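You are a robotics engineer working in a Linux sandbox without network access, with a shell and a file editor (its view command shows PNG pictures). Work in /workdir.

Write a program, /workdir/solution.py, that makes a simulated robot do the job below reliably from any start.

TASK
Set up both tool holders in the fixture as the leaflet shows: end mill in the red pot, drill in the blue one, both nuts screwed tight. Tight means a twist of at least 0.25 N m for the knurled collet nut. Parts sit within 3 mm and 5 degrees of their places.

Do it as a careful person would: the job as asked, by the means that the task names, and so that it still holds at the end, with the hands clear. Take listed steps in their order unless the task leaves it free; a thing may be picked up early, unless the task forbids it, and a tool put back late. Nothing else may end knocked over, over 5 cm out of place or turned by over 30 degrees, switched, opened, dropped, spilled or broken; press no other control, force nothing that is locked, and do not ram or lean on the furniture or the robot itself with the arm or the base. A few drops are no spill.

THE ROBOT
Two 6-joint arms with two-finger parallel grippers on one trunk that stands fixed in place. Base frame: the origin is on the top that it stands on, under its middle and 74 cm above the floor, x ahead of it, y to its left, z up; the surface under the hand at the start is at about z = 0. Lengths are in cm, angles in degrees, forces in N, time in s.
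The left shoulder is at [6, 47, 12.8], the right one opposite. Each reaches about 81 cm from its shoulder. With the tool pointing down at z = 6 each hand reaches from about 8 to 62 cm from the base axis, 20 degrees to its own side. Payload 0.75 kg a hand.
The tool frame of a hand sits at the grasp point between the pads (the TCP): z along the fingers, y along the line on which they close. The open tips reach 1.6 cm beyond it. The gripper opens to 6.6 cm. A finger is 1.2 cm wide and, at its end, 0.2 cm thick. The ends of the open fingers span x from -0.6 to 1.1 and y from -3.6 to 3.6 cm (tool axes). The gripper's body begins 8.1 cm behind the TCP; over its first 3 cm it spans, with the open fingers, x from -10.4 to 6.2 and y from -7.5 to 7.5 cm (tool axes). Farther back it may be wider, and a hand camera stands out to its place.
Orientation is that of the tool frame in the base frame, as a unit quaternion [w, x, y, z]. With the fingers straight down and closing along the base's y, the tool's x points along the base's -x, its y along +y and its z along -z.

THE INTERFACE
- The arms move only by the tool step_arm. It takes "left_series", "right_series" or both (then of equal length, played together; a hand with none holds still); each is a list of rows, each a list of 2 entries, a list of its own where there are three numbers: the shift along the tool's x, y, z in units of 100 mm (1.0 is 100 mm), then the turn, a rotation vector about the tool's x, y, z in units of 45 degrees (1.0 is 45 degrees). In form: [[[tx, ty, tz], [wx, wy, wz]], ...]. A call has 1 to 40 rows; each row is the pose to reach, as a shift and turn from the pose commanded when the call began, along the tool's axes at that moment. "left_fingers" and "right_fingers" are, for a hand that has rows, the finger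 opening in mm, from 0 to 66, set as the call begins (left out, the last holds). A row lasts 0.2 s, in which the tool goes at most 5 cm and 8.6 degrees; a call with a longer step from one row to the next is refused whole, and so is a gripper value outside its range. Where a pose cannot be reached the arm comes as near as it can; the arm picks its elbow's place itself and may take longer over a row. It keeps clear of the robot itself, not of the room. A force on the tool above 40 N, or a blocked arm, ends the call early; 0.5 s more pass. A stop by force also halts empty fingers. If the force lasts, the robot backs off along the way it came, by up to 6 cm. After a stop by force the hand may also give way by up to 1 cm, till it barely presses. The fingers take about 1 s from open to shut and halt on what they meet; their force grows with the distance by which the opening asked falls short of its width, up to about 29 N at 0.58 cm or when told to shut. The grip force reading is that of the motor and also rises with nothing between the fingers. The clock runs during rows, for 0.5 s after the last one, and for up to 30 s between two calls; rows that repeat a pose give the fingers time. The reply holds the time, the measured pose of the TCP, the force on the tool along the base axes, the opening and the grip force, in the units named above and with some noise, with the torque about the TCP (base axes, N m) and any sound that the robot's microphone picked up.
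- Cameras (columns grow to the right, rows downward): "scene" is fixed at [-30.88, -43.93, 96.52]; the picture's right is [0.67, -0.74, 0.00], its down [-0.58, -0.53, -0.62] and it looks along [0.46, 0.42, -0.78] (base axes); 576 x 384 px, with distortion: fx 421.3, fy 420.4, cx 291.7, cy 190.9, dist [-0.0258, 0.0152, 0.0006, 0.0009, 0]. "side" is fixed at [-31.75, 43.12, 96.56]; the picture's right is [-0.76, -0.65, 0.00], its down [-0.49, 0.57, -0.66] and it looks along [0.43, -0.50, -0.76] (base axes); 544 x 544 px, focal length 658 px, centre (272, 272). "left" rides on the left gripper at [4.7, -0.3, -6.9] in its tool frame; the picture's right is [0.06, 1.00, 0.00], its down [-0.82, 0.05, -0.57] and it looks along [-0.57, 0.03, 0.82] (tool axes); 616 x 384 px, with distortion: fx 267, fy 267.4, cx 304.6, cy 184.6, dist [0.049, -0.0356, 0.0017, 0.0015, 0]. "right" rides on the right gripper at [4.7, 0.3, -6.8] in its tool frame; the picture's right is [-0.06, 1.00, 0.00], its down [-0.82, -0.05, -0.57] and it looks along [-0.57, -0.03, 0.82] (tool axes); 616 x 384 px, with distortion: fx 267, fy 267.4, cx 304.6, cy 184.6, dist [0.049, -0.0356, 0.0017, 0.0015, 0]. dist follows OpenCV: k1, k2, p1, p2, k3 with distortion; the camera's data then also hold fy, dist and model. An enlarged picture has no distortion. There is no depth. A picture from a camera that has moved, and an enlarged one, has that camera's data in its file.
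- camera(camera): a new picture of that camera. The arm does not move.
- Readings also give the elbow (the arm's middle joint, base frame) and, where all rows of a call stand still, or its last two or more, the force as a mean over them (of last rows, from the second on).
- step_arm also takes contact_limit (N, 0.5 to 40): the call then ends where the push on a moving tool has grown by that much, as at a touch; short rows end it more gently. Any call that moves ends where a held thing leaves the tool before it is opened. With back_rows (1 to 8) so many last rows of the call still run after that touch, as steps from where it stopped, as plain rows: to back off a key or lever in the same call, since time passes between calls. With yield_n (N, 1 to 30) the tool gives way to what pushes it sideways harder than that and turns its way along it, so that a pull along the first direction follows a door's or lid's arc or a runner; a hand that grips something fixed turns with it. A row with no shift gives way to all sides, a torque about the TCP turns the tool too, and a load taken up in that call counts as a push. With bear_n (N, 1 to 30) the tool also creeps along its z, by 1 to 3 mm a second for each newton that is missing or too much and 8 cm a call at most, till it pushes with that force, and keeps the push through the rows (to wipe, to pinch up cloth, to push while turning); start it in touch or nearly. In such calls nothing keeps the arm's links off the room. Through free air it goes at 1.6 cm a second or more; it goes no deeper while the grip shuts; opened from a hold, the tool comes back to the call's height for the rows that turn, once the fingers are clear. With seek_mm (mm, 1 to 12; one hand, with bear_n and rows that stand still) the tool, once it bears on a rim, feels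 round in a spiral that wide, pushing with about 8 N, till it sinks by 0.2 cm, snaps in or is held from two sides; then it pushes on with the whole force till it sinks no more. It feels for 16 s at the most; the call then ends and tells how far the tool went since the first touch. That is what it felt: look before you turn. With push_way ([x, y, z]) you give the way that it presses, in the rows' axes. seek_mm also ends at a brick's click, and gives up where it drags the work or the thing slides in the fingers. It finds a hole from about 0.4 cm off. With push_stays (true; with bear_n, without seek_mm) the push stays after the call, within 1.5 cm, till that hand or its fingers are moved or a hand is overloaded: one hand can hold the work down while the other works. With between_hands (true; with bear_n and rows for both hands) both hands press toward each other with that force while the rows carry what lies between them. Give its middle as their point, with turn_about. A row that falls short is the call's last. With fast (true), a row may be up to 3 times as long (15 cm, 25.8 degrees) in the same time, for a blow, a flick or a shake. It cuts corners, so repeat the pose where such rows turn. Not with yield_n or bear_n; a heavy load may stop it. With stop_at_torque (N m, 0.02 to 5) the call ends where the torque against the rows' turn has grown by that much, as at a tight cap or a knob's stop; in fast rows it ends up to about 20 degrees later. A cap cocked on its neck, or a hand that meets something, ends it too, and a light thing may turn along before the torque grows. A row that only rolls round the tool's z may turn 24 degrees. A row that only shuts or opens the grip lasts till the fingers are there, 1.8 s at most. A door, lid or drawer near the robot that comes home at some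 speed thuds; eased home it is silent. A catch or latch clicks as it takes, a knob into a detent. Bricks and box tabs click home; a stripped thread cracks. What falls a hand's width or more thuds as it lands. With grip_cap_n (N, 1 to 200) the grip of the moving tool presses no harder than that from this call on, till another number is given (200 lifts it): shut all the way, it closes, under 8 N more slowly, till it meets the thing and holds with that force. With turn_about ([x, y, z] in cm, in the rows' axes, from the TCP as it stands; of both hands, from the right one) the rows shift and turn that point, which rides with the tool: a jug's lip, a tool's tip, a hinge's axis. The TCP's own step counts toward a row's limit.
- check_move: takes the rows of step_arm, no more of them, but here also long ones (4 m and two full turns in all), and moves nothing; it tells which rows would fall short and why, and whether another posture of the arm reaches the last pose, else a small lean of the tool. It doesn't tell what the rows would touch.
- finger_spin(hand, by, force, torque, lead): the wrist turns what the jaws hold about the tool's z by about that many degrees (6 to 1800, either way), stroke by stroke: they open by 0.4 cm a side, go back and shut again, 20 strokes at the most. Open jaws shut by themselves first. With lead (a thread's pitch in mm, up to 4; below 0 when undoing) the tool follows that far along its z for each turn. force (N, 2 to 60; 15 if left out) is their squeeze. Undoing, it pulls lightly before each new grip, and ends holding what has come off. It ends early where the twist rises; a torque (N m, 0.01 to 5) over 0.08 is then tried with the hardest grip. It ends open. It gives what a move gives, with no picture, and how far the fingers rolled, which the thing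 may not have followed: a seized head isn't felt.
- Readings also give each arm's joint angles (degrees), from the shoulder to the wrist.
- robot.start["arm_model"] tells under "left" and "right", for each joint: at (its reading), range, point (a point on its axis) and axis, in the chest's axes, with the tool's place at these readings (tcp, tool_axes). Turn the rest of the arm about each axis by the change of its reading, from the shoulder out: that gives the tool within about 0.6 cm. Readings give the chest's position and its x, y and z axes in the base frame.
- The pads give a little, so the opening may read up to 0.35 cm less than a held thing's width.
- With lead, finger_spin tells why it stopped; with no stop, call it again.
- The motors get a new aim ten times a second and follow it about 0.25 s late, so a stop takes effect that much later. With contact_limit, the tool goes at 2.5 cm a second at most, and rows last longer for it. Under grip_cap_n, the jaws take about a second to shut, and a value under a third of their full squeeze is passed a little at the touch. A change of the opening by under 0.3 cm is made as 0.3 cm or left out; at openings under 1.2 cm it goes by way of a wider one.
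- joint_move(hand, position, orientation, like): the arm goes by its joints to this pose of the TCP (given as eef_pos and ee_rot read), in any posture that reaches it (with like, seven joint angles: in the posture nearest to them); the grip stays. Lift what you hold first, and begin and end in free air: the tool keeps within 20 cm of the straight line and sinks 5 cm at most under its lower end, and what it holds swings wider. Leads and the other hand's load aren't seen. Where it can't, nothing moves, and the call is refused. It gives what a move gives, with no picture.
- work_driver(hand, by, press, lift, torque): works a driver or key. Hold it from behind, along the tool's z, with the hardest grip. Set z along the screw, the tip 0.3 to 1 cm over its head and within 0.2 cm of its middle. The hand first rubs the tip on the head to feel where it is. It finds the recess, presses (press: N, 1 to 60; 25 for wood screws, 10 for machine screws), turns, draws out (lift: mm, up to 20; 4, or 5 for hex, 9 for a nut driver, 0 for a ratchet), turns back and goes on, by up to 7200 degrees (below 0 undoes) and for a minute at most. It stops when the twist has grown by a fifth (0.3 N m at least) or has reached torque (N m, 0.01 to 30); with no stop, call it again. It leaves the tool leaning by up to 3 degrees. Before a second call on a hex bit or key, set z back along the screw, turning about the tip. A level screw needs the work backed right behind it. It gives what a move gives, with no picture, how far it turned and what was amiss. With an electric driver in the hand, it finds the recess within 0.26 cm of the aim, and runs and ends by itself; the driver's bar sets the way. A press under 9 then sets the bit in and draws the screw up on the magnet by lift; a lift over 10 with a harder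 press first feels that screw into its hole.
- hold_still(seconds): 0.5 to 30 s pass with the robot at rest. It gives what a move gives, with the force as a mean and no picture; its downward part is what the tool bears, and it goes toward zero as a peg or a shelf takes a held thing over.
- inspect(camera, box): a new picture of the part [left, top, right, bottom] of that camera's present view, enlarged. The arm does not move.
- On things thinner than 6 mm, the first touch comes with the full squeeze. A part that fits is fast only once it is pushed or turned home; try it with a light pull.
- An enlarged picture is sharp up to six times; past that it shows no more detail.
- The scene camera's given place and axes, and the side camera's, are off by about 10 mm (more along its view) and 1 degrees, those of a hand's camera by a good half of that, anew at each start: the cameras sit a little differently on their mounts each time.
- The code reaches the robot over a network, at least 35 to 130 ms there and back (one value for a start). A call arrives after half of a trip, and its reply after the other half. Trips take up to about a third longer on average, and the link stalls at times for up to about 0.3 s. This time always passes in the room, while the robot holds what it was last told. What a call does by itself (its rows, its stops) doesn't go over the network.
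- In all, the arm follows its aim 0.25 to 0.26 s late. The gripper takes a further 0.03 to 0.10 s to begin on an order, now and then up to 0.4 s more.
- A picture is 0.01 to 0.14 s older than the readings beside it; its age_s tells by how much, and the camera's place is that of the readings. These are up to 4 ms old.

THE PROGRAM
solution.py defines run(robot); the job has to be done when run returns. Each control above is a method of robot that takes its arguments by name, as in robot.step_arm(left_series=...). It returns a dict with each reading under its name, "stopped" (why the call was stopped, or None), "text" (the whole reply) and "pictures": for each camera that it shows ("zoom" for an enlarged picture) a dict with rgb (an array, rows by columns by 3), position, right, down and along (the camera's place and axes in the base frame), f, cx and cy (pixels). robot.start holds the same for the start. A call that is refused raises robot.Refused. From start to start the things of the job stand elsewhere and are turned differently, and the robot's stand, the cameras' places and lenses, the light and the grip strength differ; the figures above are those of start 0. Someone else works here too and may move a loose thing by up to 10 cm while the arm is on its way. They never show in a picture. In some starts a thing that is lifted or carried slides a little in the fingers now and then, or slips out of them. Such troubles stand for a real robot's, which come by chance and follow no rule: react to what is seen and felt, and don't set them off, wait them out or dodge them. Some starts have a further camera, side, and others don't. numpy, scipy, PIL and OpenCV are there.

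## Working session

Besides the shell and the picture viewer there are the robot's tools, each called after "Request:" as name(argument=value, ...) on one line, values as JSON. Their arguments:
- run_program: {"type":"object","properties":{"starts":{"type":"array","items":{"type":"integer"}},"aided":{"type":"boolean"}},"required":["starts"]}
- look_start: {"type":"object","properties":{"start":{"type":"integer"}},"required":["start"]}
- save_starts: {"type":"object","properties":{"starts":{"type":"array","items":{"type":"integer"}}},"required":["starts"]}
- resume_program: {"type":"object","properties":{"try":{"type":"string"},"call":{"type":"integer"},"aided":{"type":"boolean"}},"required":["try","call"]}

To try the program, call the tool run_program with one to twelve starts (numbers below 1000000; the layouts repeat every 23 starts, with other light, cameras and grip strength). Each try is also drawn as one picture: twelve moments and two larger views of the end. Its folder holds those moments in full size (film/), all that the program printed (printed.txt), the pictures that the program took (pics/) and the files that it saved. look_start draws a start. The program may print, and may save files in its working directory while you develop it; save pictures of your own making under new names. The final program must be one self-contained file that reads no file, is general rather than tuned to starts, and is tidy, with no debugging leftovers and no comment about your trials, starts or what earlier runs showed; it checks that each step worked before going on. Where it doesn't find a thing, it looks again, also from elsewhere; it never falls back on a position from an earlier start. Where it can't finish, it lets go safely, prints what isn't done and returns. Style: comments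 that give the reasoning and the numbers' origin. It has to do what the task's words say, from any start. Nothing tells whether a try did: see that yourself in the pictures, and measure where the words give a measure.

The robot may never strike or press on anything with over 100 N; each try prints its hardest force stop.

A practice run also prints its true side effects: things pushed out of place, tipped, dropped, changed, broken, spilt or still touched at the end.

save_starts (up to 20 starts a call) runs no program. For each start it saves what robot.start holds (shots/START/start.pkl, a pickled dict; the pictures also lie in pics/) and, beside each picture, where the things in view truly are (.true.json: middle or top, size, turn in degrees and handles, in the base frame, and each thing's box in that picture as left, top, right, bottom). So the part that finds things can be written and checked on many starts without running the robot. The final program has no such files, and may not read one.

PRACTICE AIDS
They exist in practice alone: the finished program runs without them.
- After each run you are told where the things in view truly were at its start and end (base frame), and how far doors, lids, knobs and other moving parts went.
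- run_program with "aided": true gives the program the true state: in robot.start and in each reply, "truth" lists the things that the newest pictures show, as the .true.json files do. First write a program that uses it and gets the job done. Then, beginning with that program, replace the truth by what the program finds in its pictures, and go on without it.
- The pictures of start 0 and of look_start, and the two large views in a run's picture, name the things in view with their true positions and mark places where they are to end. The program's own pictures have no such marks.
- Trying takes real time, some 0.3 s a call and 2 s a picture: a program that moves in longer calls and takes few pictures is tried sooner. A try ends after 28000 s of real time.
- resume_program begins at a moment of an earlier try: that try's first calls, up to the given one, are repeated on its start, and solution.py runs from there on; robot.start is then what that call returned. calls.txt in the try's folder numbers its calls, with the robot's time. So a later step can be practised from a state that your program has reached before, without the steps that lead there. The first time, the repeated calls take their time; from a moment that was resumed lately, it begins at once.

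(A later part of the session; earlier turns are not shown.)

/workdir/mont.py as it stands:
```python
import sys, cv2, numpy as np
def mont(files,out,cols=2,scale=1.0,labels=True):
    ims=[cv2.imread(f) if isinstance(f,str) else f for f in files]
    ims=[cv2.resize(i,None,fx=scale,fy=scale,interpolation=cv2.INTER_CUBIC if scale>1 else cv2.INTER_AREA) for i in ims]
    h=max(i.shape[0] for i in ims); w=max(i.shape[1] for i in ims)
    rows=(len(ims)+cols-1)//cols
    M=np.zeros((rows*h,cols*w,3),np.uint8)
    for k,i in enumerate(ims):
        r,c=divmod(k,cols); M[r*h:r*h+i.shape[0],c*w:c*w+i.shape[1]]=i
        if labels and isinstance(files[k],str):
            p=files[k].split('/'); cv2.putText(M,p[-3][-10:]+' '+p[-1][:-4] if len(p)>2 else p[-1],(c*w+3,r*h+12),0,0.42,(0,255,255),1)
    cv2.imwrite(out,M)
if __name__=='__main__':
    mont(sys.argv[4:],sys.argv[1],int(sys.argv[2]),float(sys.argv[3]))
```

```bash
cd /workdir; cat src/70_job.py
```

```text
# ---------------------------------------------------------------------------------------------
# The job.
# ---------------------------------------------------------------------------------------------

# Heights of a part's lower end over the table when it is in place, and the highest at which it
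# counts as put in: a holder may still rest on the keys, a nut on the start of its thread.
SEATS = {'holder': (1.9, 3.1), 'collet': (12.6, 12.95), 'cutter': (11.4, 12.0), 'nut': (13.8, 15.1)}
ON_KEYS = 2.7  # The same height, for a holder whose slots have not found the keys.
BY_NOSE = Hold(11.9, 3.2, 1.2, 0)
BY_KNURL = Hold(1.0, 4.12, 0.9, 0, aside=0.0)  # To be spun, a nut has to be on the wrist's axis.
# N m. 0.25 is asked for; the readings include 0.08 of the wrist's friction and scatter by 0.04.
ENOUGH, AMPLE = 0.37, 0.48


class Job(Hands):
    """Each step is checked before the next is begun, and done again where it has failed."""

    # -- checking -----------------------------------------------------------------------------

    def height(self, name):
        return self.things[name].T[2, 3]

    def off_axis(self, name):
        return np.linalg.norm((self.things[name].middle - self.over_pot(name, 0)[:3, 3])[:2])

    def stands(self, name, highest, lean=9 * DEG):
        """Whether a part, as last seen, is upright on its pot's axis and no higher than that."""
        upright = angle_between(self.things[name].T[:3, 2], Z) < lean
        return upright and self.off_axis(name) < 0.7 and self.height(name) < highest

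    def inspect(self, name):
        """Look at a part's pot from two sides. True if the part is in it."""
        solid, (lowest, highest) = KINDS[name].solid, SEATS[name[1]]
        thing = self.things[name] = Thing(solid, self.over_pot(name, min(self.height(name), highest)))
        if solid is HOLDER:
            views = self.look_down_on(name)
        else:
            views = [self.look_over(self.use(self.right), name, (), 30 * DEG)]
            views.append(self.look_over(self.right, name, views, 30 * DEG))
        others = self.known(name)
        for view in views:
            view.place()
            view.expect([TABLE] + others)
        poses = np.array([self.over_pot(name, z) for z in np.arange(lowest - 0.3, highest + 2.5, 0.1)])
        spread = np.diag([0.15, 0.15, 0.1, 0.03, 0.03, 0.06])
        guess, score = polish(solid, poses[np.argsort(-rate(solid, poses, views, 5))[:4]], views, spread)
        # A holder's slots have few edges, so each turn is given a fit of its own.
        fits = [Fit(solid, T, views, others, spread, (4, 2, 2)) for T in guess @ turns_of(solid)]
        fit = max(fits, key=lambda fit: fit.count * (fit.support - 0.35))
        thing.T = fit.T
        # A holder is much of a colour with the pot behind it, so its edges decide. The other parts
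        # rate 0.55 or more in two views and agree in colour; an empty place rates under 0.3.
        if solid is HOLDER:
            return fit.support > 0.5 and self.stands(name, highest)
        share = agreement(solid, np.array([fit.T] * len(views)), views, KINDS[name].mark)
        return score > 0.4 and share > -0.2 and self.stands(name, highest)

    def look_down_on(self, name):
        """Two pictures from above a pot, a quarter turn apart: one of them shows a holder's slot."""
        views, tools = [], self.turning_plan(name, BY_NOSE, np.arange(0, 360, 15) * DEG, 90 * DEG)[1]
        for tool in tools[[0, -1]]:
            self.travel(self.right, self.right.solve(tool @ pose(-HOVER * Z)), opening=WIDE_OPEN)
            views.append(self.look(self.right))
        return views

    # -- putting parts in ---------------------------------------------------------------------

    def lower_to(self, name, z, speed, most=0.9):
        """Lower the held part till its foot is at z. Returns how far short of that it stops.

        Slack in the joints accounts for up to 0.6 cm. What lands on a rim stops shorter still,
        and the soft arm then presses with some 10 N a centimetre."""
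        arm = self.grasp.arm
        short = self.lower(arm, (arm.tool @ self.held[name])[2, 3] - z, speed)
        if short > most:
            raise Stuck(f'the {describe(name)} did not go in')
        return short

    def guess_aside(self, arm, name):
        """A cutter has about a millimetre of play. After misses, the aim goes out on a spiral,
        which is drawn out along the line of sight, as the camera judges distance worst."""
        aside = rotate(spin(Z, 2.4 * self.misses), 0.09 * np.sqrt(self.misses) * X)
        sight = rotate(arm.tool, unit(self.held[name][:3, 3] - arm.mount[:3, 3])) * (1, 1, 0)
        return aside * (1 - 0.6 * sight @ sight) + 2.2 * sight * (sight @ aside)

    def insert(self, name):
        """Carry the held part over its pot, line it up, feel and see that it enters, and let go."""
        arm, way = self.grasp.arm, WAYS_IN[name[1]]
        q = self.posture(arm, name, self.grasp.hold, self.held[name], 0.3)[0]
        if q is None:
            self.put_down(arm, name)
            raise Stuck(f'the {describe(name)} cannot be held over its pot like that')
        self.travel(arm, q, 15)
        self.line_up(arm, name, way.over, 0.25)
        if way.near < way.over:
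            self.lower_to(name, way.near, 3)
            self.line_up(arm, name, way.near, way.tolerance, self.guess_aside(arm, name))
        self.lower_to(name, way.entered, 2)
        if way.home < way.entered:
            self.lower_to(name, way.home, 3, 1.4)
        self.measure(arm, name)
        if not self.stands(name, way.home + 1.6):
            raise Stuck(f'the {describe(name)} has not gone in straight')
        self.let_go(arm)
        self.withdraw(arm)

    # -- turning ------------------------------------------------------------------------------

    def turning_plan(self, name, hold, ends, sweep):
        """Poses of the right hand, from above on a part in its pot, along a clockwise sweep that
        ends at the best of these angles to the keys; and before them the room that the arm has."""
        arm, plans = self.use(self.right), []
        others = [thing for key, thing in self.things.items() if key[0] != name[0]] + ROOM
        for end in ends:
            turns = spin(Z, end + np.linspace(sweep, 0, 14))
            tools = self.over_pot(name, self.height(name)) @ turns @ inverse(grip_for(hold, 0))
            qs = arm.solve(np.concatenate([[tools[0] @ pose(-HOVER * Z)], tools]))
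            if np.isfinite(qs).all() and np.abs(np.diff(qs, axis=0)).max() < 40 * DEG:
                room = arm.clearance(qs, others, hold.width + 1.4).min()
                plans.append((np.abs(qs[:, 5]).max() - 3 * min(room, 1.5), room, tools))
        if not plans:
            raise Stuck(f'the right hand cannot turn the {describe(name)}')
        return min(plans, key=lambda plan: plan[0])[1:]

    def reach_round(self, name, hold, tool):
        """Bring the right hand's open fingers down round a part in its pot."""
        arm, fixture = self.right, self.things['fixture'].T
        self.grasp = Grasp(arm, hold, grip_for(hold, 0), hold.width + 1.4)
        self.travel(arm, arm.solve(tool @ pose(-HOVER * Z)), opening=self.grasp.opening)
        if not self.look(arm).anchored:
            raise Unanchored('the fixture is not to be seen where it was')
        if np.abs(self.things['fixture'].T - fixture).max() > 0.1:
            raise Stuck('the fixture has moved')
        self.move(arm, arm.line(tool), 5, free=False)
        if arm.settle(pad(hold), place(tool, pad(hold)), 0.08) > 0.3:
            raise Stuck(f'the fingers did not get down to the {describe(name)}')

    def seat_holder(self, name):
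        """Lift a holder off the keys, turn its slots over them and set it down.

        The slots have 1 mm of play, the taper on the keys 2.5 mm: merely twisted, a holder catches
        on one key and wedges. So the pads close across the slots and centre it."""
        arm, thing = self.right, self.things[name]
        thing.T = pose((ON_KEYS - self.height(name)) * Z) @ thing.T
        off = wrap(heading((inverse(self.over_pot(name, 0)) @ thing.T)[:3, 0]), np.pi)
        tools = self.turning_plan(name, BY_NOSE, (0, np.pi), off)[1]
        self.reach_round(name, BY_NOSE, tools[0])
        self.grip(self.grasp, name)
        self.move(arm, arm.solve(pose(0.7 * Z) @ np.concatenate([tools[:1], tools])), 5, free=False)
        view = self.look(arm)
        hinge = view.tool @ pose(pad(BY_NOSE))
        spread = freedom(HOLDER, thing.T, hinge, np.array([0.15, 0.03, 0.15, 0.01, 3 * DEG, 3 * DEG]))
        T = Fit(HOLDER, thing.T, [view], self.known(name), spread).T
        self.held[name] = inverse(view.tool) @ T
        arm.nudge(np.eye(6)[5] * wrap(heading((inverse(self.over_pot(name, 0)) @ T)[:3, 0]), np.pi))
        self.lower_to(name, 3.1, 2)
        slots = 7.3  # Their lower end, over the holder's foot.
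        arm.settle(place(self.held[name], slots * Z), self.over_pot(name, 3.1 + slots)[:3, 3], 0.04, 0.05)
        # If it lands on the keys after all, small twists to and fro find the slots.
        if self.lower_to(name, SEATS['holder'][0] - 0.1, 2, np.inf) > 0.5:
            for turn in (5, -10, 13, -16, 8):
                arm.roll(turn * DEG, 2 * DEG)
                if (arm.tool @ self.held[name])[2, 3] < 2.2:
                    break
        thing.T = arm.tool @ self.held[name]
        self.let_go(arm)
        self.withdraw(arm)

    def tighten(self, name):
        """Screw a nut down, stroke by stroke. Its thread is 7 mm long, with a pitch of 1.5 mm.

        A stop on torque acts 0.3 s late and the fixture is loose, so the strokes are slow."""
        arm = self.right
        for sweep in np.array([234, 180, 130, 80]) * DEG:
            room, tools = self.turning_plan(name, BY_KNURL, np.arange(0, 360, 15) * DEG, sweep)
            if room > 0.8:
                break
        self.reach_round(name, BY_KNURL, tools[0])
        start, snug, twists = arm.q[5], False, []
        for _ in range(int(8 * 2 * np.pi / sweep) + 4):
            arm.fingers(0, 200 if snug else 14)
            if not -0.4 < arm.opening - BY_KNURL.width < 0.25:
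                raise Stuck(f'the fingers missed the {describe(name)}')
            if snug:
                twists.append(self.twist_home(arm))
                snug = twists[-1] > 0.2
                if max(twists) > (AMPLE if len(twists) < 4 else ENOUGH):
                    print(f'the {describe(name)} holds {max(twists):.2f} N m by the reading')
                    self.tight.append(name)
                    break
            else:
                arm.roll(sweep, 6.5 * DEG, stop_at_torque=0.15)
                snug = bool(arm.reply['stopped'])
            arm.roll(start - arm.q[5], wait=3, opening=self.grasp.opening)
            # A weak grip slides on the knurl. Set 2 mm off the middle, the pads' edges bite into it.
            point = pad(BY_KNURL) - 0.2 * X * (snug and len(twists) > 0)
            if arm.settle(point, place(tools[0], pad(BY_KNURL)), 0.1) > 0.4:
                raise Stuck(f'the hand has strayed from the {describe(name)}')
        arm.fingers(self.grasp.opening)
        self.withdraw(arm)
        if name not in self.tight:
            raise Stuck(f'the {describe(name)} does not get tight')

    def twist_home(self, arm):
        """Turn on a degree at a time, till the twist is ample. Returns the most that was held.

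        The pads slide on the knurl's ridges and bite between them, so it may take 45 degrees.
        If the fingers close by 3 mm meanwhile, they are slipping off the nut's side."""
        twists, best = [0, 0], 0
        while len(twists) < 47 and best <= AMPLE and arm.opening > BY_KNURL.width - 0.3:
            twists.append(arm.roll(1 * DEG))
            best = max(best, np.mean(twists[-3:]))
        return best

    # -- keeping on ---------------------------------------------------------------------------

    def get_clear(self):
        """Lift what is held away from all else, and see how it sits; or take empty fingers away."""
        arm = self.active
        for name in list(self.held):
            arm.fingers(0)
            T = self.things[name].T = arm.tool @ self.held[name]
            skin = place(T, KINDS[name].solid.skin)
            if min(thing.gap(skin).min() for thing in self.known(name) + [TABLE]) < 1.2:
                path = self.lift_path(self.grasp._replace(grip=self.held[name]), name, T)
                if arm.opening > 0.5 * self.grasp.hold.width and path is not None:
                    self.move(arm, path, 5, free=False)
            self.measure(arm, name)
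        if self.grasp and not self.held and arm.clearance(arm.q[None], self.known())[0] < 1.5:
            arm.fingers(max(self.grasp.opening, arm.opening))
            self.withdraw(arm)

    def recover(self, name, trouble):
        """After a step has failed, get clear and look again at whatever is in doubt."""
        self.get_clear()
        if isinstance(trouble, Unanchored):
            views = []
            while len(views) < 3 and not any(view.anchored for view in views):
                views.append(self.look_at_fixture(self.active, views))
        for held in list(self.held):
            if held != name or self.misses >= (10 if name[1] == 'cutter' else 4):
                self.put_down(self.active, held)
        if not self.held and (name not in self.things or self.off_axis(name) > 4):
            self.find(name)

    def advance(self, name):
        """Take the next step with a part."""
        if name not in self.things:
            return self.find(name)
        if name in self.held:
            return self.insert(name)
        if self.off_axis(name) < 4:
            if not (self.inspect(name) or self.inspect(name)):
                self.find(name)
            # A holder that rests on both keys stands 0.9 cm too high; on one, it leans by 4 degrees.
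            elif name[1] == 'holder' and not self.stands(name, 2.2, 2 * DEG):
                return self.seat_holder(name)
            elif name[1] == 'nut' and name not in self.tight:
                return self.tighten(name)
            else:
                return self.done.append(name)
        return self.fetch(name)

    def install(self, name):
        """Keep on with a part till it is seen to be in place, or seems beyond saving."""
        self.failures, trouble = 0, None
        for _ in range(24):
            try:
                if trouble:
                    self.recover(name, trouble)
                self.advance(name)
                trouble = None
            except Stuck as error:
                print(error)
                trouble, self.failures, self.misses = error, self.failures + (not self.held), self.misses + 1
            if name in self.done or isinstance(trouble, Lost) or self.failures > 6:
                break
        self.free_hand()

    def free_hand(self):
        """Put down what is still held."""
        for _ in range(3):
            with suppress(Stuck):
                self.get_clear()
                for name in list(self.held):
                    self.put_down(self.active, name)
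                return

    def survey(self):
        """Calibrate both arms, and find everything before anything is touched."""
        for arm in (self.right, self.left):
            self.get_bearings(self.use(arm))
        parts = [(colour, part) for part in ('collet', 'cutter', 'nut') for colour in POT_X]
        for name in ['leaflet', 'stand', ('red', 'holder'), ('blue', 'holder'), 'board'] + parts:
            with suppress(Stuck):
                self.find(name)

    def assemble(self):
        """The leaflet's steps in their order. The left arm reaches the farther pot first, while
        the nearer one is still empty. The holders are alike, so the handier one goes first."""
        colours = sorted(POT_X, key=lambda colour: -np.linalg.norm(
            (self.over_pot((colour,), 0) - self.left.shoulder)[:3, 3]))
        first, second = ((colour, 'holder') for colour in colours)
        if first in self.things and second in self.things and self.choose(first, True) is None:
            self.things[first], self.things[second] = self.things[second], self.things[first]
        # What fails at first is tried once more, when the bench is emptier.
        for _ in range(2):
            ready = colours
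            for part in SEATS:
                for colour in ready:
                    if not self.held and (colour, part) not in self.done:
                        self.install((colour, part))
                ready = [colour for colour in ready if (colour, part) in self.done]


def run(robot):
    job = Job(robot)
    try:
        job.survey()
        job.assemble()
    except (Stuck, robot.Refused) as trouble:
        print(trouble)
    with suppress(robot.Refused):
        job.free_hand()
        for arm in (job.right, job.left):
            with suppress(Stuck):
                job.park(arm)
    missing = [describe(name) for name in product(POT_X, SEATS) if name not in job.done]
    print('Not done: ' + ', '.join(missing) if missing else 'Both tool holders are set up.')
```

```bash
cd /workdir; cat src/40_arm.py
```

```text
# ---------------------------------------------------------------------------------------------
# The arms. Lengths, ranges and joint order are those of robot.start["arm_model"].
# Joints: waist, shoulder, elbow, forearm roll, wrist pitch, wrist roll.
# ---------------------------------------------------------------------------------------------

UPPER_ARM, FOREARM, HAND = np.array([5.955, 0, 30]), 30.0, 20.0
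JOINT_AXES = (2, 1, 1, 2, 1, 2)
LINKS = pose([(0, 0, 0), (0, 0, 0), UPPER_ARM, (0, 0, FOREARM), (0, 0, 0), (0, 0, 0)])
# The ranges, less 4 degrees so that an aim may lead the joint. The elbow, straight at 11
# degrees, is kept bent.
LOWEST = np.array([-171, -100, 24, -171, -101, -171]) * DEG
HIGHEST = np.array([171, 66, 174, 171, 122, 171]) * DEG
WIDE_OPEN = 6.6


def link_frames(q):
    """The frames of the six links and of the tool, seen from the shoulder."""
    frames, T = [], np.eye(4)
    for j, axis in enumerate(JOINT_AXES):
        a, b = (axis + 1) % 3, (axis + 2) % 3
        link = np.tile(LINKS[j], q.shape[:-1] + (1, 1))
        link[..., a, a] = link[..., b, b] = np.cos(q[..., j])
        link[..., b, a] = np.sin(q[..., j])
        link[..., a, b] = -link[..., b, a]
        T = T @ link
        frames.append(T)
    return np.stack(frames + [T @ pose(HAND * Z)], -3)


def joint_angles(T):
    """Joints for tool poses seen from the shoulder, elbow up and wrist bent down; nan if too far."""
    wrist = T[..., :3, 3] - HAND * T[..., :3, 2]
    out, far = np.hypot(wrist[..., 0], wrist[..., 1]), np.linalg.norm(wrist, axis=-1)
    length, bend = np.linalg.norm(UPPER_ARM), np.arctan2(UPPER_ARM[0], UPPER_ARM[2])
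    cosine = (far ** 2 + length ** 2 - FOREARM ** 2) / (2 * far * length)
    upper = np.arctan2(out, wrist[..., 2]) - np.arccos(np.clip(cosine, -1, 1))
    fore = np.arctan2(out - length * np.sin(upper), wrist[..., 2] - length * np.cos(upper))
    M = inverse(spin(Z, heading(wrist)) @ spin(Y, fore)) @ T
    q = np.stack([heading(wrist), upper - bend, fore - upper + bend, heading(M[..., :2, 2]),
                  np.arccos(np.clip(M[..., 2, 2], -1, 1)), np.arctan2(M[..., 2, 1], -M[..., 2, 0])], -1)
    return np.where(np.abs(cosine)[..., None] < 1, q, np.nan)


def jacobian(frames):
    """Twist of the tool (shift of the TCP, turn) per radian of each joint, one joint a row."""
    axes = np.stack([frames[..., j, :3, axis] for j, axis in enumerate(JOINT_AXES)], -2)
    return np.concatenate([np.cross(axes, frames[..., 6:, :3, 3] - frames[..., :6, :3, 3]), axes], -1)


def gravity_torques(q, load):
    """N m on each joint. Link masses (kg) are rough; the calibration scales what they cause."""
    frames = link_frames(q)
    axes, torques = jacobian(frames)[..., 3:], 0
    for link, middle, mass in ((1, (3, 0, 21), 0.8), (2, (0, 0, 16), 0.75), (5, (-1, 0, 10), 0.8),
                               (5, (0, 0, HAND), load)):
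        lever = place(frames[..., link, :, :], middle)[..., None, :] - frames[..., :6, :3, 3]
        arm = (np.cross(Z, lever) * axes).sum(-1) * (np.arange(6) <= link)
        torques = torques + 0.098 * np.asarray(mass)[..., None] * arm
    return torques


def told_camera(picture):
    axes = np.array([picture[axis] for axis in ('right', 'down', 'along')]).T
    return pose(picture['position'], Rotation.from_matrix(axes).as_rotvec())


def balls(points, radius):
    points = np.asarray(points, float).reshape(-1, 3)
    return np.c_[points, np.full(len(points), radius)]


@lru_cache(maxsize=32)
def body_balls(opening):
    """Balls (x, y, z, radius) that cover the upper arm, the forearm and the hand, by frame."""
    upper = np.vstack([balls(grid((0,), (0,), (14, 18, 22, 26)), 2.2),
                       balls(grid((0, 3, 6), (-1.8, 1.8), (30,)), 2.2)])
    fore = balls(grid((0,), (0,), np.linspace(2, 30, 8)), 4)
    fingers = []
    for back in (0, 0.4, 0.8, 1.3, 1.9, 2.6, 3.4, 4.3, 5.3, 6.4, 7.5, 8.7):
        low, high = finger_corners(back)[[0, 3]]
        counts = np.ceil((high - low)[:2] / (0.5 + 0.15 * back)).astype(int) + 1
        section = grid(*map(np.linspace, low[:2], high[:2], counts), low[2:])
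        fingers.append(section[((section == low) | (section == high))[:, :2].any(1)])
    fingers = np.vstack(fingers) + (0, opening / 2, 0)
    # The body is the box that the robot's description gives; then the wrist motor and the camera.
    body = grid(np.linspace(-9.2, 5, 9), np.linspace(-6.3, 6.3, 8), (-9.3, -11.5))
    hand = [balls([fingers, fingers * (1, -1, 1)], 0), balls(body, 1.2),
            balls(grid((-4, 0), (-2, 2), (-15, -19)), 4), balls(grid((5.4,), (-1, 1), (-7.9,)), 2.3)]
    return {1: upper, 2: fore, 6: np.vstack(hand)}


class Arm:
    """One arm: what it reads, where it truly is, and how to make it go where it should.

    q always means joint readings. The readings are off by degrees, so true poses come from a
    model with joint offsets, give under load, and shifts of the foot and of the camera, which is
    fitted anew whenever the hand's camera sees the fixture."""

    # Expected sizes of the model's terms: offsets, give per N m, foot twist, camera twist.
    SPREAD = np.r_[[4 * DEG] * 6, np.array([0.01, 0.15, 0.2, 1, 1, 0.01]) * DEG,
                   [0.8] * 3, [0.7 * DEG] * 3, [0.04] * 3, [0.2 * DEG] * 3]

    def __init__(self, robot, side):
        self.robot, self.side = robot, side
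        self.sign = 1 if side == 'left' else -1
        self.shoulder = pose((6, 47 * self.sign, 12.8))
        self.terms, self.sightings, self.load = np.zeros(24), [], 0.0
        self.read(robot.start)
        self.lose_aim()
        picture = robot.start['pictures'][side]
        self.told_mount = inverse(self.nominal(self.q)) @ told_camera(picture)
        self.seat = self.mount = self.told_mount
        self.table_colour = table_colour(colour_features(picture['rgb']), np.array([-0.27, -0.09, 4.4]))
        self.first_view = View(picture, self)

    def nominal(self, q):
        return self.shoulder @ link_frames(q)[..., 6, :, :]

    def read(self, reply):
        """Take the readings. Joints and tool pose are both rounded, so they are averaged."""
        self.reply = reply
        q = np.delete(reply[self.side + '_joint angles'], 2) * DEG
        q *= np.where([1, 0, 0, 1, 0, 1], -self.sign, 1)
        frames = self.shoulder @ link_frames(q)
        turn = Rotation.from_quat(np.roll(reply[self.side + '_ee_rot'], -1))
        miss = np.r_[reply[self.side + '_eef_pos'] - frames[6, :3, 3],
                     (turn * Rotation.from_matrix(frames[6, :3, :3]).inv()).as_rotvec()]
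        scale = 0.03 * DEG / np.r_[[0.01] * 3, [0.04 * DEG] * 3]
        J = jacobian(frames) * scale
        self.q = q + np.linalg.solve(J @ J.T + np.eye(6), J @ (miss * scale))
        self.opening = reply[self.side + '_grip_width']
        self.squeeze = reply[self.side + '_grasp_force']

    # -- where the arm truly is ---------------------------------------------------------------

    def frames_at(self, q, load, terms=None):
        terms = self.terms if terms is None else terms
        true = q + terms[..., :6] + terms[..., 6:12] * gravity_torques(q, load)
        return (self.shoulder @ twist(terms[..., 12:18]))[..., None, :, :] @ link_frames(true)

    def tool_at(self, q, load):
        return self.frames_at(q, load)[..., 6, :, :]

    @property
    def tool(self):
        return self.tool_at(self.q, self.load)

    def solve(self, T):
        """The readings at which the tool truly is at T; nan where it cannot get there."""
        true = joint_angles(inverse(self.shoulder @ twist(self.terms[12:18])) @ T)
        q = true - self.terms[:6]
        for _ in range(2):
            q = true - self.terms[:6] - self.terms[6:12] * gravity_torques(q, self.load)
        # A nearly straight wrist would make the two roll joints whirl, so that is ruled out too.
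        good = ((q > LOWEST) & (q < HIGHEST)).all(-1) & (q[..., 4] > 14 * DEG)
        return np.where(good[..., None], q, np.nan)

    def look(self, box=None):
        if box is None:
            reply = self.robot.camera(camera=self.side)
        else:
            reply = self.robot.inspect(camera=self.side, box=box)
        picture = reply['pictures'][self.side if box is None else 'zoom']
        # The joints creep a little at rest; the picture's own data say where they are now.
        self.q = joint_angles(inverse(self.shoulder) @ told_camera(picture) @ inverse(self.told_mount))
        return View(picture, self)

    def find_mount(self, view):
        """Find where the camera sits on the hand, from the fingers in its picture."""
        edges, best = FingerEdges(view.opening), None
        # The mount is off by up to 1.5 cm, or 50 px, so the fit begins from the best of many shifts.
        shifts = grid(*[np.linspace(-1.6, 1.6, 17)] * 3)
        local = place(inverse(self.mount) @ pose(shifts), edges.rows[::3, :3])
        uv = view.project(local)
        along = view.project(local + 0.01 * rotate(inverse(self.mount), edges.rows[::3, 3:])) - uv
        u, v = np.moveaxis(np.clip(uv + 0.5, 0, view.size - 1).astype(int), -1, 0)
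        distance = view.edge_distance[np.round(heading(along) / np.pi * 8).astype(int) % 8, v, u]
        for shift in shifts[np.argsort(np.minimum(distance, 8).mean(1, dtype=float))[:6]]:
            fit = Fit(edges, view.tool @ pose(shift), [view], None,
                      np.diag([0.5] * 3 + [0.4 * DEG] * 3), reaches=(8, 5, 3, 2, 2))
            best = fit if best is None or fit.support > best.support else best
        if best.support > 0.7:
            self.seat = self.mount = inverse(best.T) @ view.T
            view.place()
        return best.support > 0.7

    def misfits(self, terms, stands):
        """For rows of model terms and fixture poses: the sightings' errors, in standard deviations.

        The model misses by about 0.5 mm and 0.15 degrees, but alike at like postures; so the
        newest sighting is trusted most, and the model is exact where the hand is now."""
        q, load, seen, covariance = map(np.array, zip(*self.sightings))
        apart = np.minimum(np.abs(q - q[-1]).max(1) / (20 * DEG), 1)
        apart[:-1] = np.maximum(apart[:-1], 0.4)
        miss = (0.1 + apart)[:, None] * np.r_[[0.05] * 3, [0.15 * DEG] * 3]
        whiten = np.linalg.inv(np.linalg.cholesky(covariance + miss[..., None] ** 2 * np.eye(6)))
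        cameras = self.frames_at(q, load, terms)[..., 6, :, :] @ self.seat @ twist(terms[..., 18:])
        errors = (whiten @ untwist(inverse(cameras) @ stands @ inverse(seen))[..., None])[..., 0]
        # A sighting that is over 5 deviations off is probably wrong, and counts for less.
        return (errors / np.sqrt(1 + (errors[0] ** 2).sum(1) / 25)[:, None]).reshape(len(terms), -1)

    def add_sighting(self, view, fit):
        """Note the fixture's pose in the camera's frame, with the covariance of a twist there."""
        lever = place(inverse(view.T), place(fit.T, FIXTURE.middle))
        R = view.T[:3, :3].T
        A = np.block([[R, np.cross(lever, R.T).T], [np.zeros((3, 3)), R]])
        covariance = A @ np.linalg.inv(fit.weight + np.eye(6) * 1e-2) @ A.T
        self.sightings.append((view.q, view.load, inverse(view.T) @ fit.T, covariance))

    # -- moving -------------------------------------------------------------------------------

    def lead(self, q, way):
        """How far the aims must lead the joints to drag them to q, each going its way (+1, -1).

        Measured with small steps: the soft servos sag with the torque on them, and friction,
        which grows with that torque, holds a joint till the aim is some tenths of a degree away."""
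        torque = gravity_torques(q, self.load)
        sag = torque * (0, 0.2, 0.08, 0.4, 0.3, 0)
        band = np.array([0.16, 0.52, 0.1, 0.12, 0.19, 0.21]) + np.abs(torque) * (0, 0.09, 0.1, 0.09, 0, 0)
        return (way * band - sag) * DEG

    def lose_aim(self):
        """After a stop the robot's own aim is unknown; begin again from the likeliest."""
        self.way, self.moves = np.zeros(6), 0
        self.aim = self.q + self.lead(self.q, self.way)

    def send(self, aims, opening=None, **options):
        """Play joint aims as rows. True unless the robot stopped early."""
        for first in range(0, len(aims), 40):
            chunk = aims[first:first + 40]
            steps = untwist(inverse(self.nominal(self.aim)) @ self.nominal(chunk))
            rows = (steps / np.repeat([10, 45 * DEG], 3)).reshape(-1, 2, 3).tolist()
            options[self.side + '_series'] = rows
            if opening is not None:
                options[self.side + '_fingers'] = float(np.clip(opening, 0, WIDE_OPEN) * 10)
            self.read(self.robot.step_arm(**options))
            if self.reply['stopped'] or 'out of reach' in self.reply['text']:
                self.lose_aim()
                return False
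            self.aim = chunk[-1]
        return True

    def follow(self, path, speed=20.0, free=True, turning=None, **options):
        """Go through the joint waypoints at up to speed cm/s and turning degrees/s. Rows count from
        the robot's own aim, which is never told: after a free move, the readings correct it."""
        path, aims, moved = np.vstack([self.q, path]), [self.aim], np.zeros(6, bool)
        # In fine work, a joint that goes on as it last went keeps the lead that it has now.
        onward = self.way * (not free)
        extra = self.aim - self.q - self.lead(self.q, self.way)
        for a, b in zip(path, path[1:]):
            moving = np.abs(b - a) > 0.02 * DEG
            self.way, moved = np.where(moving, np.sign(b - a), self.way), moved | moving
            leg = np.linspace(a, b, 2 + int(np.abs(b - a).max() / (2 * DEG)))
            leads = self.lead(leg, self.way) + extra * (self.way == onward)
            aims += list(np.where(moved, leg + leads, self.aim))
        aims = np.array(aims)
        poses = self.nominal(aims)
        steps = untwist(inverse(poses[:-1]) @ poses[1:])
        # A row lasts 0.2 s and may turn 8.6 degrees; slow moves turn more slowly too.
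        turning = turning or min(37.5, 7.5 + 2.5 * speed)
        cost = np.maximum(np.linalg.norm(steps[:, :3], axis=1) / (0.2 * speed),
                          np.linalg.norm(steps[:, 3:], axis=1) / (0.2 * turning * DEG))
        cost = np.r_[0, np.cumsum(cost + 1e-9)]
        # Easing in and out keeps the soft arm and what hangs in the fingers from swinging.
        count = int(np.ceil(cost[-1])) + 2
        pace = np.minimum(np.minimum(np.arange(count), np.arange(count)[::-1]) + 1, 3) / 3
        times = np.r_[np.cumsum(pace) / pace.sum(), 1] * cost[-1]
        done = self.send(np.array([np.interp(times, cost, joint) for joint in aims.T]).T, **options)
        if done and free:
            self.moves += 1
            self.aim = self.aim - moved * (path[-1] - self.q) / min(self.moves + 0.1, 3)
        return done

    def line(self, goal, start=None):
        """Joint waypoints along which the tool goes straight to the goal; nan where it cannot."""
        start = self.tool if start is None else start
        step = untwist(inverse(start) @ goal)
        count = 1 + int(max(np.linalg.norm(step[:3]) / 1.0, np.linalg.norm(step[3:]) / (4 * DEG)))
        return self.solve(start @ twist(np.linspace(0, 1, count + 1)[1:, None] * step))

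    def slack(self, way):
        """How far the aims have to go, each its way, before the joints begin to follow."""
        lacking = way * (self.q + self.lead(self.q, way) - self.aim)
        return np.maximum(lacking, 0.1 * DEG) * ((way != 0) & (way != self.way))

    def nudge(self, by):
        """Move the joints a little. The slack is only roughly known, so each nudge takes up half."""
        before, way = self.q, np.sign(by)
        done = self.send(np.tile(self.aim + by + way * self.slack(way) / 2, (2, 1)))
        self.way = np.where(way == 0, self.way, way * (way * (self.q - before) > 0.04 * DEG))
        return done

    def settle(self, point, target, tolerance, upward=0.4):
        """Bring a point that rides with the tool to the target. Returns the miss that is left.

        A joint that is moved lands about 0.06 degrees off, and farther if it has slack to take up;
        so the set of joints is chosen that leaves the least miss with that counted in. A miss in
        height counts by the factor upward, and a degree of tilt counts as 0.7 mm."""
        weights, spent = np.array([1, 1, upward, 4, 4, 4]), 0
        for _ in range(10):
            frames = self.frames_at(self.q, self.load)
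            miss = np.r_[target - place(frames[6], point), 0, 0, 0] * weights
            # A miss of 1 cm, or nudges that add up to half as much again, mean something is in the way.
            spent += np.linalg.norm(miss)
            if not tolerance < np.linalg.norm(miss) < 1.0 or spent > 1.5:
                break
            frames[6] = frames[6] @ pose(point)
            options = []
            for chosen in list(product((0, 1), repeat=6))[1:]:
                J = jacobian(frames) * np.outer(chosen, weights)
                by = np.linalg.solve(J @ J.T + np.eye(6), J @ miss)
                scatter = 0.06 * DEG + 0.2 * self.slack(np.sign(by))
                options.append((((by @ J - miss) ** 2).sum() + ((J * scatter[:, None]) ** 2).sum(), by))
            if not self.nudge(min(options, key=lambda option: option[0])[1]):
                break
        return np.linalg.norm((target - place(self.tool, point)) * weights[:3])

    def carry(self, mass):
        """With another load, the joints no longer stand at the edge of their slack."""
        self.load, self.way = mass, np.zeros(6)

    def fingers(self, opening, force=200):
        """Open to that many cm, or shut (0) with at most that many N."""
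        return self.send(np.array([self.aim]), opening, grip_cap_n=force)

    def roll(self, angle, step=20 * DEG, wait=0, **options):
        """Turn the last joint alone, clockwise from behind, by at most step in each row. The first
        rows wait for the fingers. Returns the twist in N m that the hand then holds against."""
        turns = np.linspace(0, angle, 1 + int(np.ceil(abs(angle) / step)))
        self.way[5] = np.sign(angle)
        self.send(self.aim + np.outer(np.pad(turns, (wait, 2), 'edge'), np.eye(6)[5]), **options)
        return -self.tool[:3, 2] @ self.reply[self.side + '_moment']

    def gaps(self, qs, things, opening=None, carried=None):
        """The arm's least gaps from the table, from itself and from each thing: a row for each,
        with a column for each of the postures qs.

        carried are more balls, in the tool's frame. The upper arm stands on the arm's own foot."""
        frames = self.frames_at(qs, self.load)
        body = dict(body_balls(round(self.opening if opening is None else opening, 1)))
        if carried is not None:
            body[6] = np.vstack([body[6], carried])
        points = np.concatenate([place(frames[:, link], b[:, :3]) for link, b in body.items()], 1)
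        radii = np.concatenate([b[:, 3] for b in body.values()])
        # The robot refuses to bring a hand within about 6 cm of its own upper arm's axis.
        hand = place(inverse(frames[:, 1]) @ frames[:, 6], body[6][:, :3])
        own = np.linalg.norm(hand - np.clip(hand[..., 2:], 0, 30) * Z, axis=-1) - body[6][:, 3] - 6
        rows = [thing.gap(points) - radii - thing.berth for thing in things]
        return np.array([row.min(1) for row in [points[..., 2] - radii, own] + rows])

    def clearance(self, qs, things, opening=None, carried=None):
        return self.gaps(qs, things, opening, carried).min(0)


def calibrate(arms, fixture, free):
    """Fit the arms' models to their sightings, and with free also the fixture's place."""
    spread = np.r_[np.tile(Arm.SPREAD, len(arms)), np.array([10, 10, 1]) * (1 if free else 1e-6)]
    x = np.r_[np.concatenate([arm.terms for arm in arms]), 0, 0, 0] / spread
    trials = 1e-4 * np.vstack([0 * x, np.eye(len(x))])[:, None]

    def unpack(x):
        values = x * spread
        stand = fixture.T @ pose(values[..., -3:] * (1, 1, 0), values[..., -3:] * Z)
        return np.split(values[..., :-3], len(arms), -1), stand

    for _ in range(4):
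        terms, stands = unpack(x + trials)
        errors = np.hstack([arm.misfits(own, stands) for arm, own in zip(arms, terms)])
        J = (errors[1:] - errors[0]) / 1e-4
        x = x - np.linalg.solve(J @ J.T + np.eye(len(x)), J @ errors[0] + x)
    terms, fixture.T = unpack(x)
    for arm, own in zip(arms, terms):
        arm.terms, arm.mount = own, arm.seat @ twist(own[18:])
```

```bash
cd /workdir; grep -n "^def \|^class \|    def " src/20_solids.py src/30_vision.py; sed -n '/^def resting/,/^def /p;/^def sunk/,/^def /p' src/20_solids.py src/30_vision.py; cat dev/hooks.py | head -120; cat dev/x_dev.py; cat dev/x_chaos.py
```

```text
src/20_solids.py:25:def line_points(a, b, step):
src/20_solids.py:32:class Hull:
src/20_solids.py:36:    def __init__(self, paint, corners):
src/20_solids.py:41:    def creases(self, step):
src/20_solids.py:46:    def limbs(self, eye, step):
src/20_solids.py:50:def block(paint, xs, ys, zs):
src/20_solids.py:54:class Drum:
src/20_solids.py:57:    def __init__(self, paint, low, high, x=0.0, y=0.0, cut=None, rims=(True, True)):
src/20_solids.py:64:    def rim(self, end, angles):
src/20_solids.py:69:    def uncut(self, rows):
src/20_solids.py:72:    def creases(self, step):
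src/20_solids.py:83:    def limbs(self, eye, step):
src/20_solids.py:95:def lathe(paint, profile, **more):
src/20_solids.py:101:def mouth(paint, z, radius, **more):
src/20_solids.py:106:def sphere_points(count):
src/20_solids.py:112:def some(points, count):
src/20_solids.py:119:class Solid:
src/20_solids.py:122:    def __init__(self, pieces, step=0.5):
src/20_solids.py:135:    def gap(self, points):
src/20_solids.py:148:    def cast(self, eye, rays, shrink=0.0):
src/20_solids.py:172:    def creases(self):
src/20_solids.py:175:    def hides(self, eye, points):
src/20_solids.py:179:    def outline(self, eye):
src/20_solids.py:186:    def glimpses(self):
src/20_solids.py:207:    def skin(self):
src/20_solids.py:212:class Thing:
src/20_solids.py:215:    def __init__(self, solid, T=np.eye(4), berth=0.0):
src/20_solids.py:219:    def middle(self):
src/20_solids.py:222:    def gap(self, points):
src/20_solids.py:225:    def cast(self, eye, rays):
src/20_solids.py:229:    def hides(self, eye, points):
src/30_vision.py:5:def colour_features(rgb):
src/30_vision.py:11:def table_colour(features, otherwise):
src/30_vision.py:17:class View:
src/30_vision.py:20:    def __init__(self, picture, arm):
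src/30_vision.py:35:    def place(self):
src/30_vision.py:41:    def as_if(self, other):
src/30_vision.py:47:    def project(self, points):
src/30_vision.py:51:    def cells(self, points):
src/30_vision.py:59:    def rays(self):
src/30_vision.py:63:    def as_map(self, values):
src/30_vision.py:67:    def cover(self):
src/30_vision.py:73:    def shows(self, points):
src/30_vision.py:79:    def likeness(self):
src/30_vision.py:87:    def expect(self, known):
src/30_vision.py:110:    def edge_distance(self):
src/30_vision.py:122:    def glimpse(self, solid, local):
src/30_vision.py:132:    def rate(self, solid, poses, reach=None):
src/30_vision.py:150:    def witness(self, solid, T):
src/30_vision.py:159:    def texture(self):
src/30_vision.py:165:    def repeats(self, earlier, thing):
src/30_vision.py:175:    def edge_offsets(self, uv, normals, reach):
src/30_vision.py:192:    def edge_errors(self, solid, T, others, reach):
src/30_vision.py:213:def nudged(solid, T, x):
src/30_vision.py:219:def rate(solid, poses, views, reach=None):
src/30_vision.py:223:def agreement(solid, poses, views, mark):
src/30_vision.py:235:def freedom(solid, T, frame, sizes):
src/30_vision.py:242:def polish(solid, poses, views, spread):
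src/30_vision.py:253:class Fit:
src/30_vision.py:259:    def __init__(self, solid, guess, views, others, spread, reaches=(5, 4, 3, 2, 2)):
src/30_vision.py:278:def likeliest(solid, fits, views, doubts):
src/30_vision.py:286:def overturned(solid, T):
src/30_vision.py:291:def sunk(solid, T):
src/30_vision.py:296:def anyhow(solid, T, views, shift):
src/30_vision.py:302:def tumble(solid, T, views, others, spread):
src/30_vision.py:313:def turns_of(solid):
src/30_vision.py:318:def resting(solid, heights, tilts=(0,), yaws=1):
src/30_vision.py:324:def search(solid, rests, spots, views, spread, count=3):
def sunk(solid, T):
    """How far the solid at T would reach below the table top."""
    return -place(T, solid.creases[:, :3])[:, 2].min()


def anyhow(solid, T, views, shift):
def resting(solid, heights, tilts=(0,), yaws=1):
    """Poses with the solid's middle over the origin at these heights, leaning by these degrees."""
    height, tilt, yaw = grid(heights, tilts, np.arange(yaws) * 2 * np.pi / yaws).T
    return pose(np.outer(height, Z)) @ spin(Z, yaw) @ spin(Y, tilt * DEG) @ pose(-solid.middle)


def search(solid, rests, spots, views, spread, count=3):
# ===== dev hooks (not in the final program) =====
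import pickle as _pk, time as _tm, traceback as _tb
np.set_printoptions(precision=2, suppress=True, linewidth=200)
_LOG = open('log.txt', 'w')
_STATE = dict(t=0.0, n=0, views=[], calls=[], truth={}, bench=None, npic=0)
import builtins; _print = builtins.print
def log(*a):
    _print(f"[{_STATE['n']:3d} {_STATE['t']:6.1f} c{_tm.process_time():5.0f}]", *a, file=_LOG, flush=True)
class _Spy:
    def __init__(s, r):
        s.r = r; s.start = r.start; s.Refused = r.Refused; s.note(r.start)
    def note(s, r):
        _STATE['t'] = r.get('time', _STATE['t'])
        _STATE['last_truth'] = r.get('truth')
    def __getattr__(s, name):
        def call(**kw):
            r = getattr(s.r, name)(**kw); _STATE['n'] += 1; s.note(r)
            _STATE['calls'].append((name, kw, {k: v for k, v in r.items() if k != 'pictures'}))
            extra = [l for l in r['text'].split('\n') if any(w in l for w in ('leant', 'out of reach', 'sound', 'heard', 'thud', 'click', 'crack'))]
            if r.get('stopped') or extra: log('!!', name, r.get('stopped'), extra)
            if _STATE['t'] > _STATE.get('limit', 1500): raise TimeoutError('dev limit')
            return r
        return call
_vinit = View.__init__
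def _view_init(s, picture, arm):
    _vinit(s, picture, arm); s.anchored = False
    s.rec = dict(n=_STATE['n'], side=arm.side, q=arm.q, opening=arm.opening, load=arm.load, meta={k: v for k, v in picture.items() if k != 'rgb'},
                 png=cv2.imencode('.jpg', picture['rgb'], [1, 98, cv2.IMWRITE_JPEG_SAMPLING_FACTOR, cv2.IMWRITE_JPEG_SAMPLING_FACTOR_444])[1], truth=_STATE.get('last_truth'))
    _STATE['views'].append(s.rec)
View.__init__ = _view_init
_vplace = View.place
def _snap(b):
    return {k: t.T.copy() for k, t in b.things.items()}
_look = Bench.look
def _bench_look(s, arm, *a, **k):
    v = _look(s, arm, *a, **k)
    v.rec.update(terms=arm.terms.copy(), seat=arm.seat, mount=arm.mount, things=_snap(s), anchored=v.anchored, table=arm.table_colour)
    log('look', len(_STATE['views']) - 1, arm.side, 'tcp', v.tool[:3, 3], 'q', (arm.q / DEG).round(), 'anch', v.anchored, _STATE.get('fit'))
    return v
Bench.look = _bench_look
_finit = Fit.__init__
def _fit_init(s, solid, guess, *a, **k):
    _finit(s, solid, guess, *a, **k)
    _STATE['fit'] = (round(float(s.support), 2), s.count, round(float(np.linalg.norm(place(s.T, solid.middle) - place(guess, solid.middle))), 2))
Fit.__init__ = _fit_init
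_binit = Bench.__init__
def _bench_init(s, robot):
    _STATE['bench'] = s; _binit(s, robot)
Bench.__init__ = _bench_init
def _save():
    b = _STATE['bench']
    _pk.dump(dict(views=_STATE['views'], calls=_STATE['calls'], things=_snap(b), arms={a.side: dict(terms=a.terms, seat=a.seat, mount=a.mount, table=a.table_colour, sightings=a.sightings) for a in (b.left, b.right)}), open('rec.pkl', 'wb'))
def wrap_run(f):
    def run(robot):
        try: f(_Spy(robot))
        except Exception:
            log(_tb.format_exc()); _print(_tb.format_exc()[-120:])
        finally: _save()
    return run
_spot = Bench.spot
def _bench_spot(s, name, *a):
    _STATE['fit'] = None; T, sure = _spot(s, name, *a)
    log('spot', name, sure, None if T is None else (place(T, KINDS[name].solid.middle), round(angle_between(T[:3, 2], Z) / DEG)), _STATE.get('fit'))
    return T, sure
Bench.spot = _bench_spot
if 'run' in globals(): run = wrap_run(run)
_STATE.update(limit=1700, roll_truth=False)
_STATE.update(limit=2600, roll_truth=False, dropped={})
_send = Arm.send
def _chaos_send(s, aims, opening=None, **o):
    b = _STATE['bench']
    if b.held and _STATE.get('drop_in') is not None and opening is None and len(aims) > 3:
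        k = _STATE['drop_in']
        if k < len(aims) - 1:
            _STATE['drop_in'] = None; n = list(b.held)[0]; _STATE['dropped'][n] = _STATE['dropped'].get(n, 0) + 1
            if k: _send(s, aims[:k], **o)
            log('CHAOS drop', n, 'tcp', s.tool[:3, 3])
            _send(s, aims[k:k + 3], min(s.opening + 1.0, 6.6), **o)
            s.fingers(0); s.lose_aim(); s.reply['stopped'] = 'chaos'; return False
        _STATE['drop_in'] -= len(aims)
    return _send(s, aims, opening, **o)
Arm.send = _chaos_send
_take = Hands.take
def _chaos_take(s, g, n):
    rng = _STATE.setdefault('rng', np.random.default_rng(int(abs(s.left.q.sum()) * 1e6)))
    _STATE['drop_in'] = int(rng.integers(5, 48)) if rng.random() < 0.75 / (1 + 2 * _STATE['dropped'].get(n, 0)) else None
    return _take(s, g, n)
Hands.take = _chaos_take
_seat = Job.seat_holder
def _chaos_seat(s, n):
    _STATE['drop_in'] = None; return _seat(s, n)
Job.seat_holder = _chaos_seat
def _no_tighten(s, n): s.tight.append(n)
Job.tighten = _no_tighten
```

```bash
cd /workdir; ls runs | tail -30; cat dev/seg.sh; cat dev/util.py
```

```text
029_start14
029_start15
029_start16
029_start17
030_start18
030_start19
030_start35
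030_start37
030_start38
030_start39
031_start23
031_start25
031_start29
031_start30
031_start32
031_start33
032_start29
032_start6
033_start25
033_start32
033_start35
033_start36
033_start39
033_start40
034_start47
034_start49
034_start60
034_start61
034_start64
034_start65
#!/bin/bash
# seg.sh RUN FROM TO [drop] [width]
awk -v a=$2 -v b=$3 '{n=substr($0,2,3)+0; if(n>=a && n<=b) print}' /workdir/runs/$1/log.txt | grep -v -E "${4:-nudge|\] spot }" | sed -E 's/ c +[0-9]+\]/]/; s/  +/ /g; s/\[ /[/g; s/\(.red., .(\w+).\)/R\1/; s/\(.blue., .(\w+).\)/B\1/' | cut -c1-${5:-190}
import sys,time,pickle,glob,json,os; sys.path[:0]=['/workdir/dev','/workdir']
import sol; from sol import *
from mont import mont
np.set_printoptions(precision=2,suppress=True,linewidth=190)
def pic(path):
    j=json.load(open(path[:-4]+'.json')); j['rgb']=cv2.imread(path)[...,::-1]; return j
def draw(v,items,scale=1.5,others=None,text=''):
    im=cv2.resize((255*(v.rgb[...,::-1]/255.)**0.7).astype(np.uint8),None,fx=scale,fy=scale,interpolation=cv2.INTER_CUBIC)
    for k,(solid,T) in enumerate(items):
        rows=solid.outline(place(inverse(T),v.eye)); W=place(T,rows[:,:3]); L=place(inverse(v.T),W); ok=v.shows(L)
        for s2,T2 in items:
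            if T2 is not T: ok[ok]=~Thing(s2,T2).hides(v.eye,W[ok])
        for u in (v.project(L[ok])+.5)*scale-.5: cv2.circle(im,tuple((u*16).round().astype(int).tolist()),12,[(0,255,255),(255,0,255),(255,255,0),(0,128,255)][k%4],-1,cv2.LINE_AA,4)
    cv2.putText(im,text,(4,16),0,.55,(255,255,255),1,cv2.LINE_AA)
    return im
class Stub:
    def __init__(s,start): s.start=start
    def camera(s,camera): return dict(pictures={camera:s.next})
def start_of(run):
    return pickle.load(open('/workdir/shots/%d/start.pkl'%int(run.split('start')[1]),'rb'))
def load(run):
    """views of a dev run, with the calibration that the run ended with"""
    R=pickle.load(open(f'/workdir/runs/{run}/rec.pkl','rb')); V=[]; b=None
    for r in R['views']:
        p=dict(r['meta']); p['rgb']=cv2.imdecode(r['png'],1); r['pic']=p
    st=dict([c[2] for c in R['calls'] if 'left_joint angles' in c[2]][0]); st['pictures']={r['side']:r['pic'] for r in R['views'][:2]}
    b=Bench(Stub(st))
    for a in (b.left,b.right):
        A=R['arms'][a.side]; a.terms,a.seat,a.mount,a.table_colour,a.sightings=A['terms'],A['seat'],A['mount'],A['table'],A['sightings']
    return b,R
def view(b,r,then=False):
    a=getattr(b,r['side']); a.q,a.opening,a.load=r['q'],r['opening'],r['load']
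    if then and 'terms' in r: a.terms,a.mount,a.seat=r['terms'],r['mount'],r['seat']
    v=View(r['pic'],a); v.rec=r; return v
def state(run,k,cls=None,back=14):
    """the bench as it was just after view k"""
    b,R=load(run); h=(cls or Hands)(b.left.robot); h.left,h.right=b.left,b.right
    for r in R['views'][2:k+1]:
        a=getattr(h,r['side'])
        if 'terms' in r: a.terms,a.mount,a.seat=r['terms'],r['mount'],r['seat']
        a.q,a.opening,a.load=r['q'],r['opening'],r['load']
    r=R['views'][k]
    h.things={n:Thing(FIXTURE if n=='fixture' else KINDS[n].solid,T) for n,T in r['things'].items()}
    h.views=[view(h,x) for x in R['views'][max(2,k+1-back):k+1]]
    for a in (h.left,h.right): a.first_view.place()
    return h,R
def show(run,ks,names=None,scale=1.0,cols=2,crop=None,nxt=0):
    """views ks of a run, with the things as known just after (nxt=1: as known at the next look)"""
    b,R=load(run); ims=[]
    for k in ks:
        r=R['views'][k]; v=view(b,r,True); Ts=r.get('after',r['things'])
        items=[(FIXTURE if n=='fixture' else KINDS[n].solid,T) for n,T in Ts.items() if names is None and not isinstance(n,str) or names and (n in names or n[1] in names)]
        im=draw(v,items,scale,text=f'{run} {k}')
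        if crop: im=im[int(crop[1]*scale):int(crop[3]*scale),int(crop[0]*scale):int(crop[2]*scale)]
        ims.append(im)
    ims+=[ims[0]*0]*(-len(ims)%cols)
    return np.vstack([np.hstack(ims[i:i+cols]) for i in range(0,len(ims),cols)])
```

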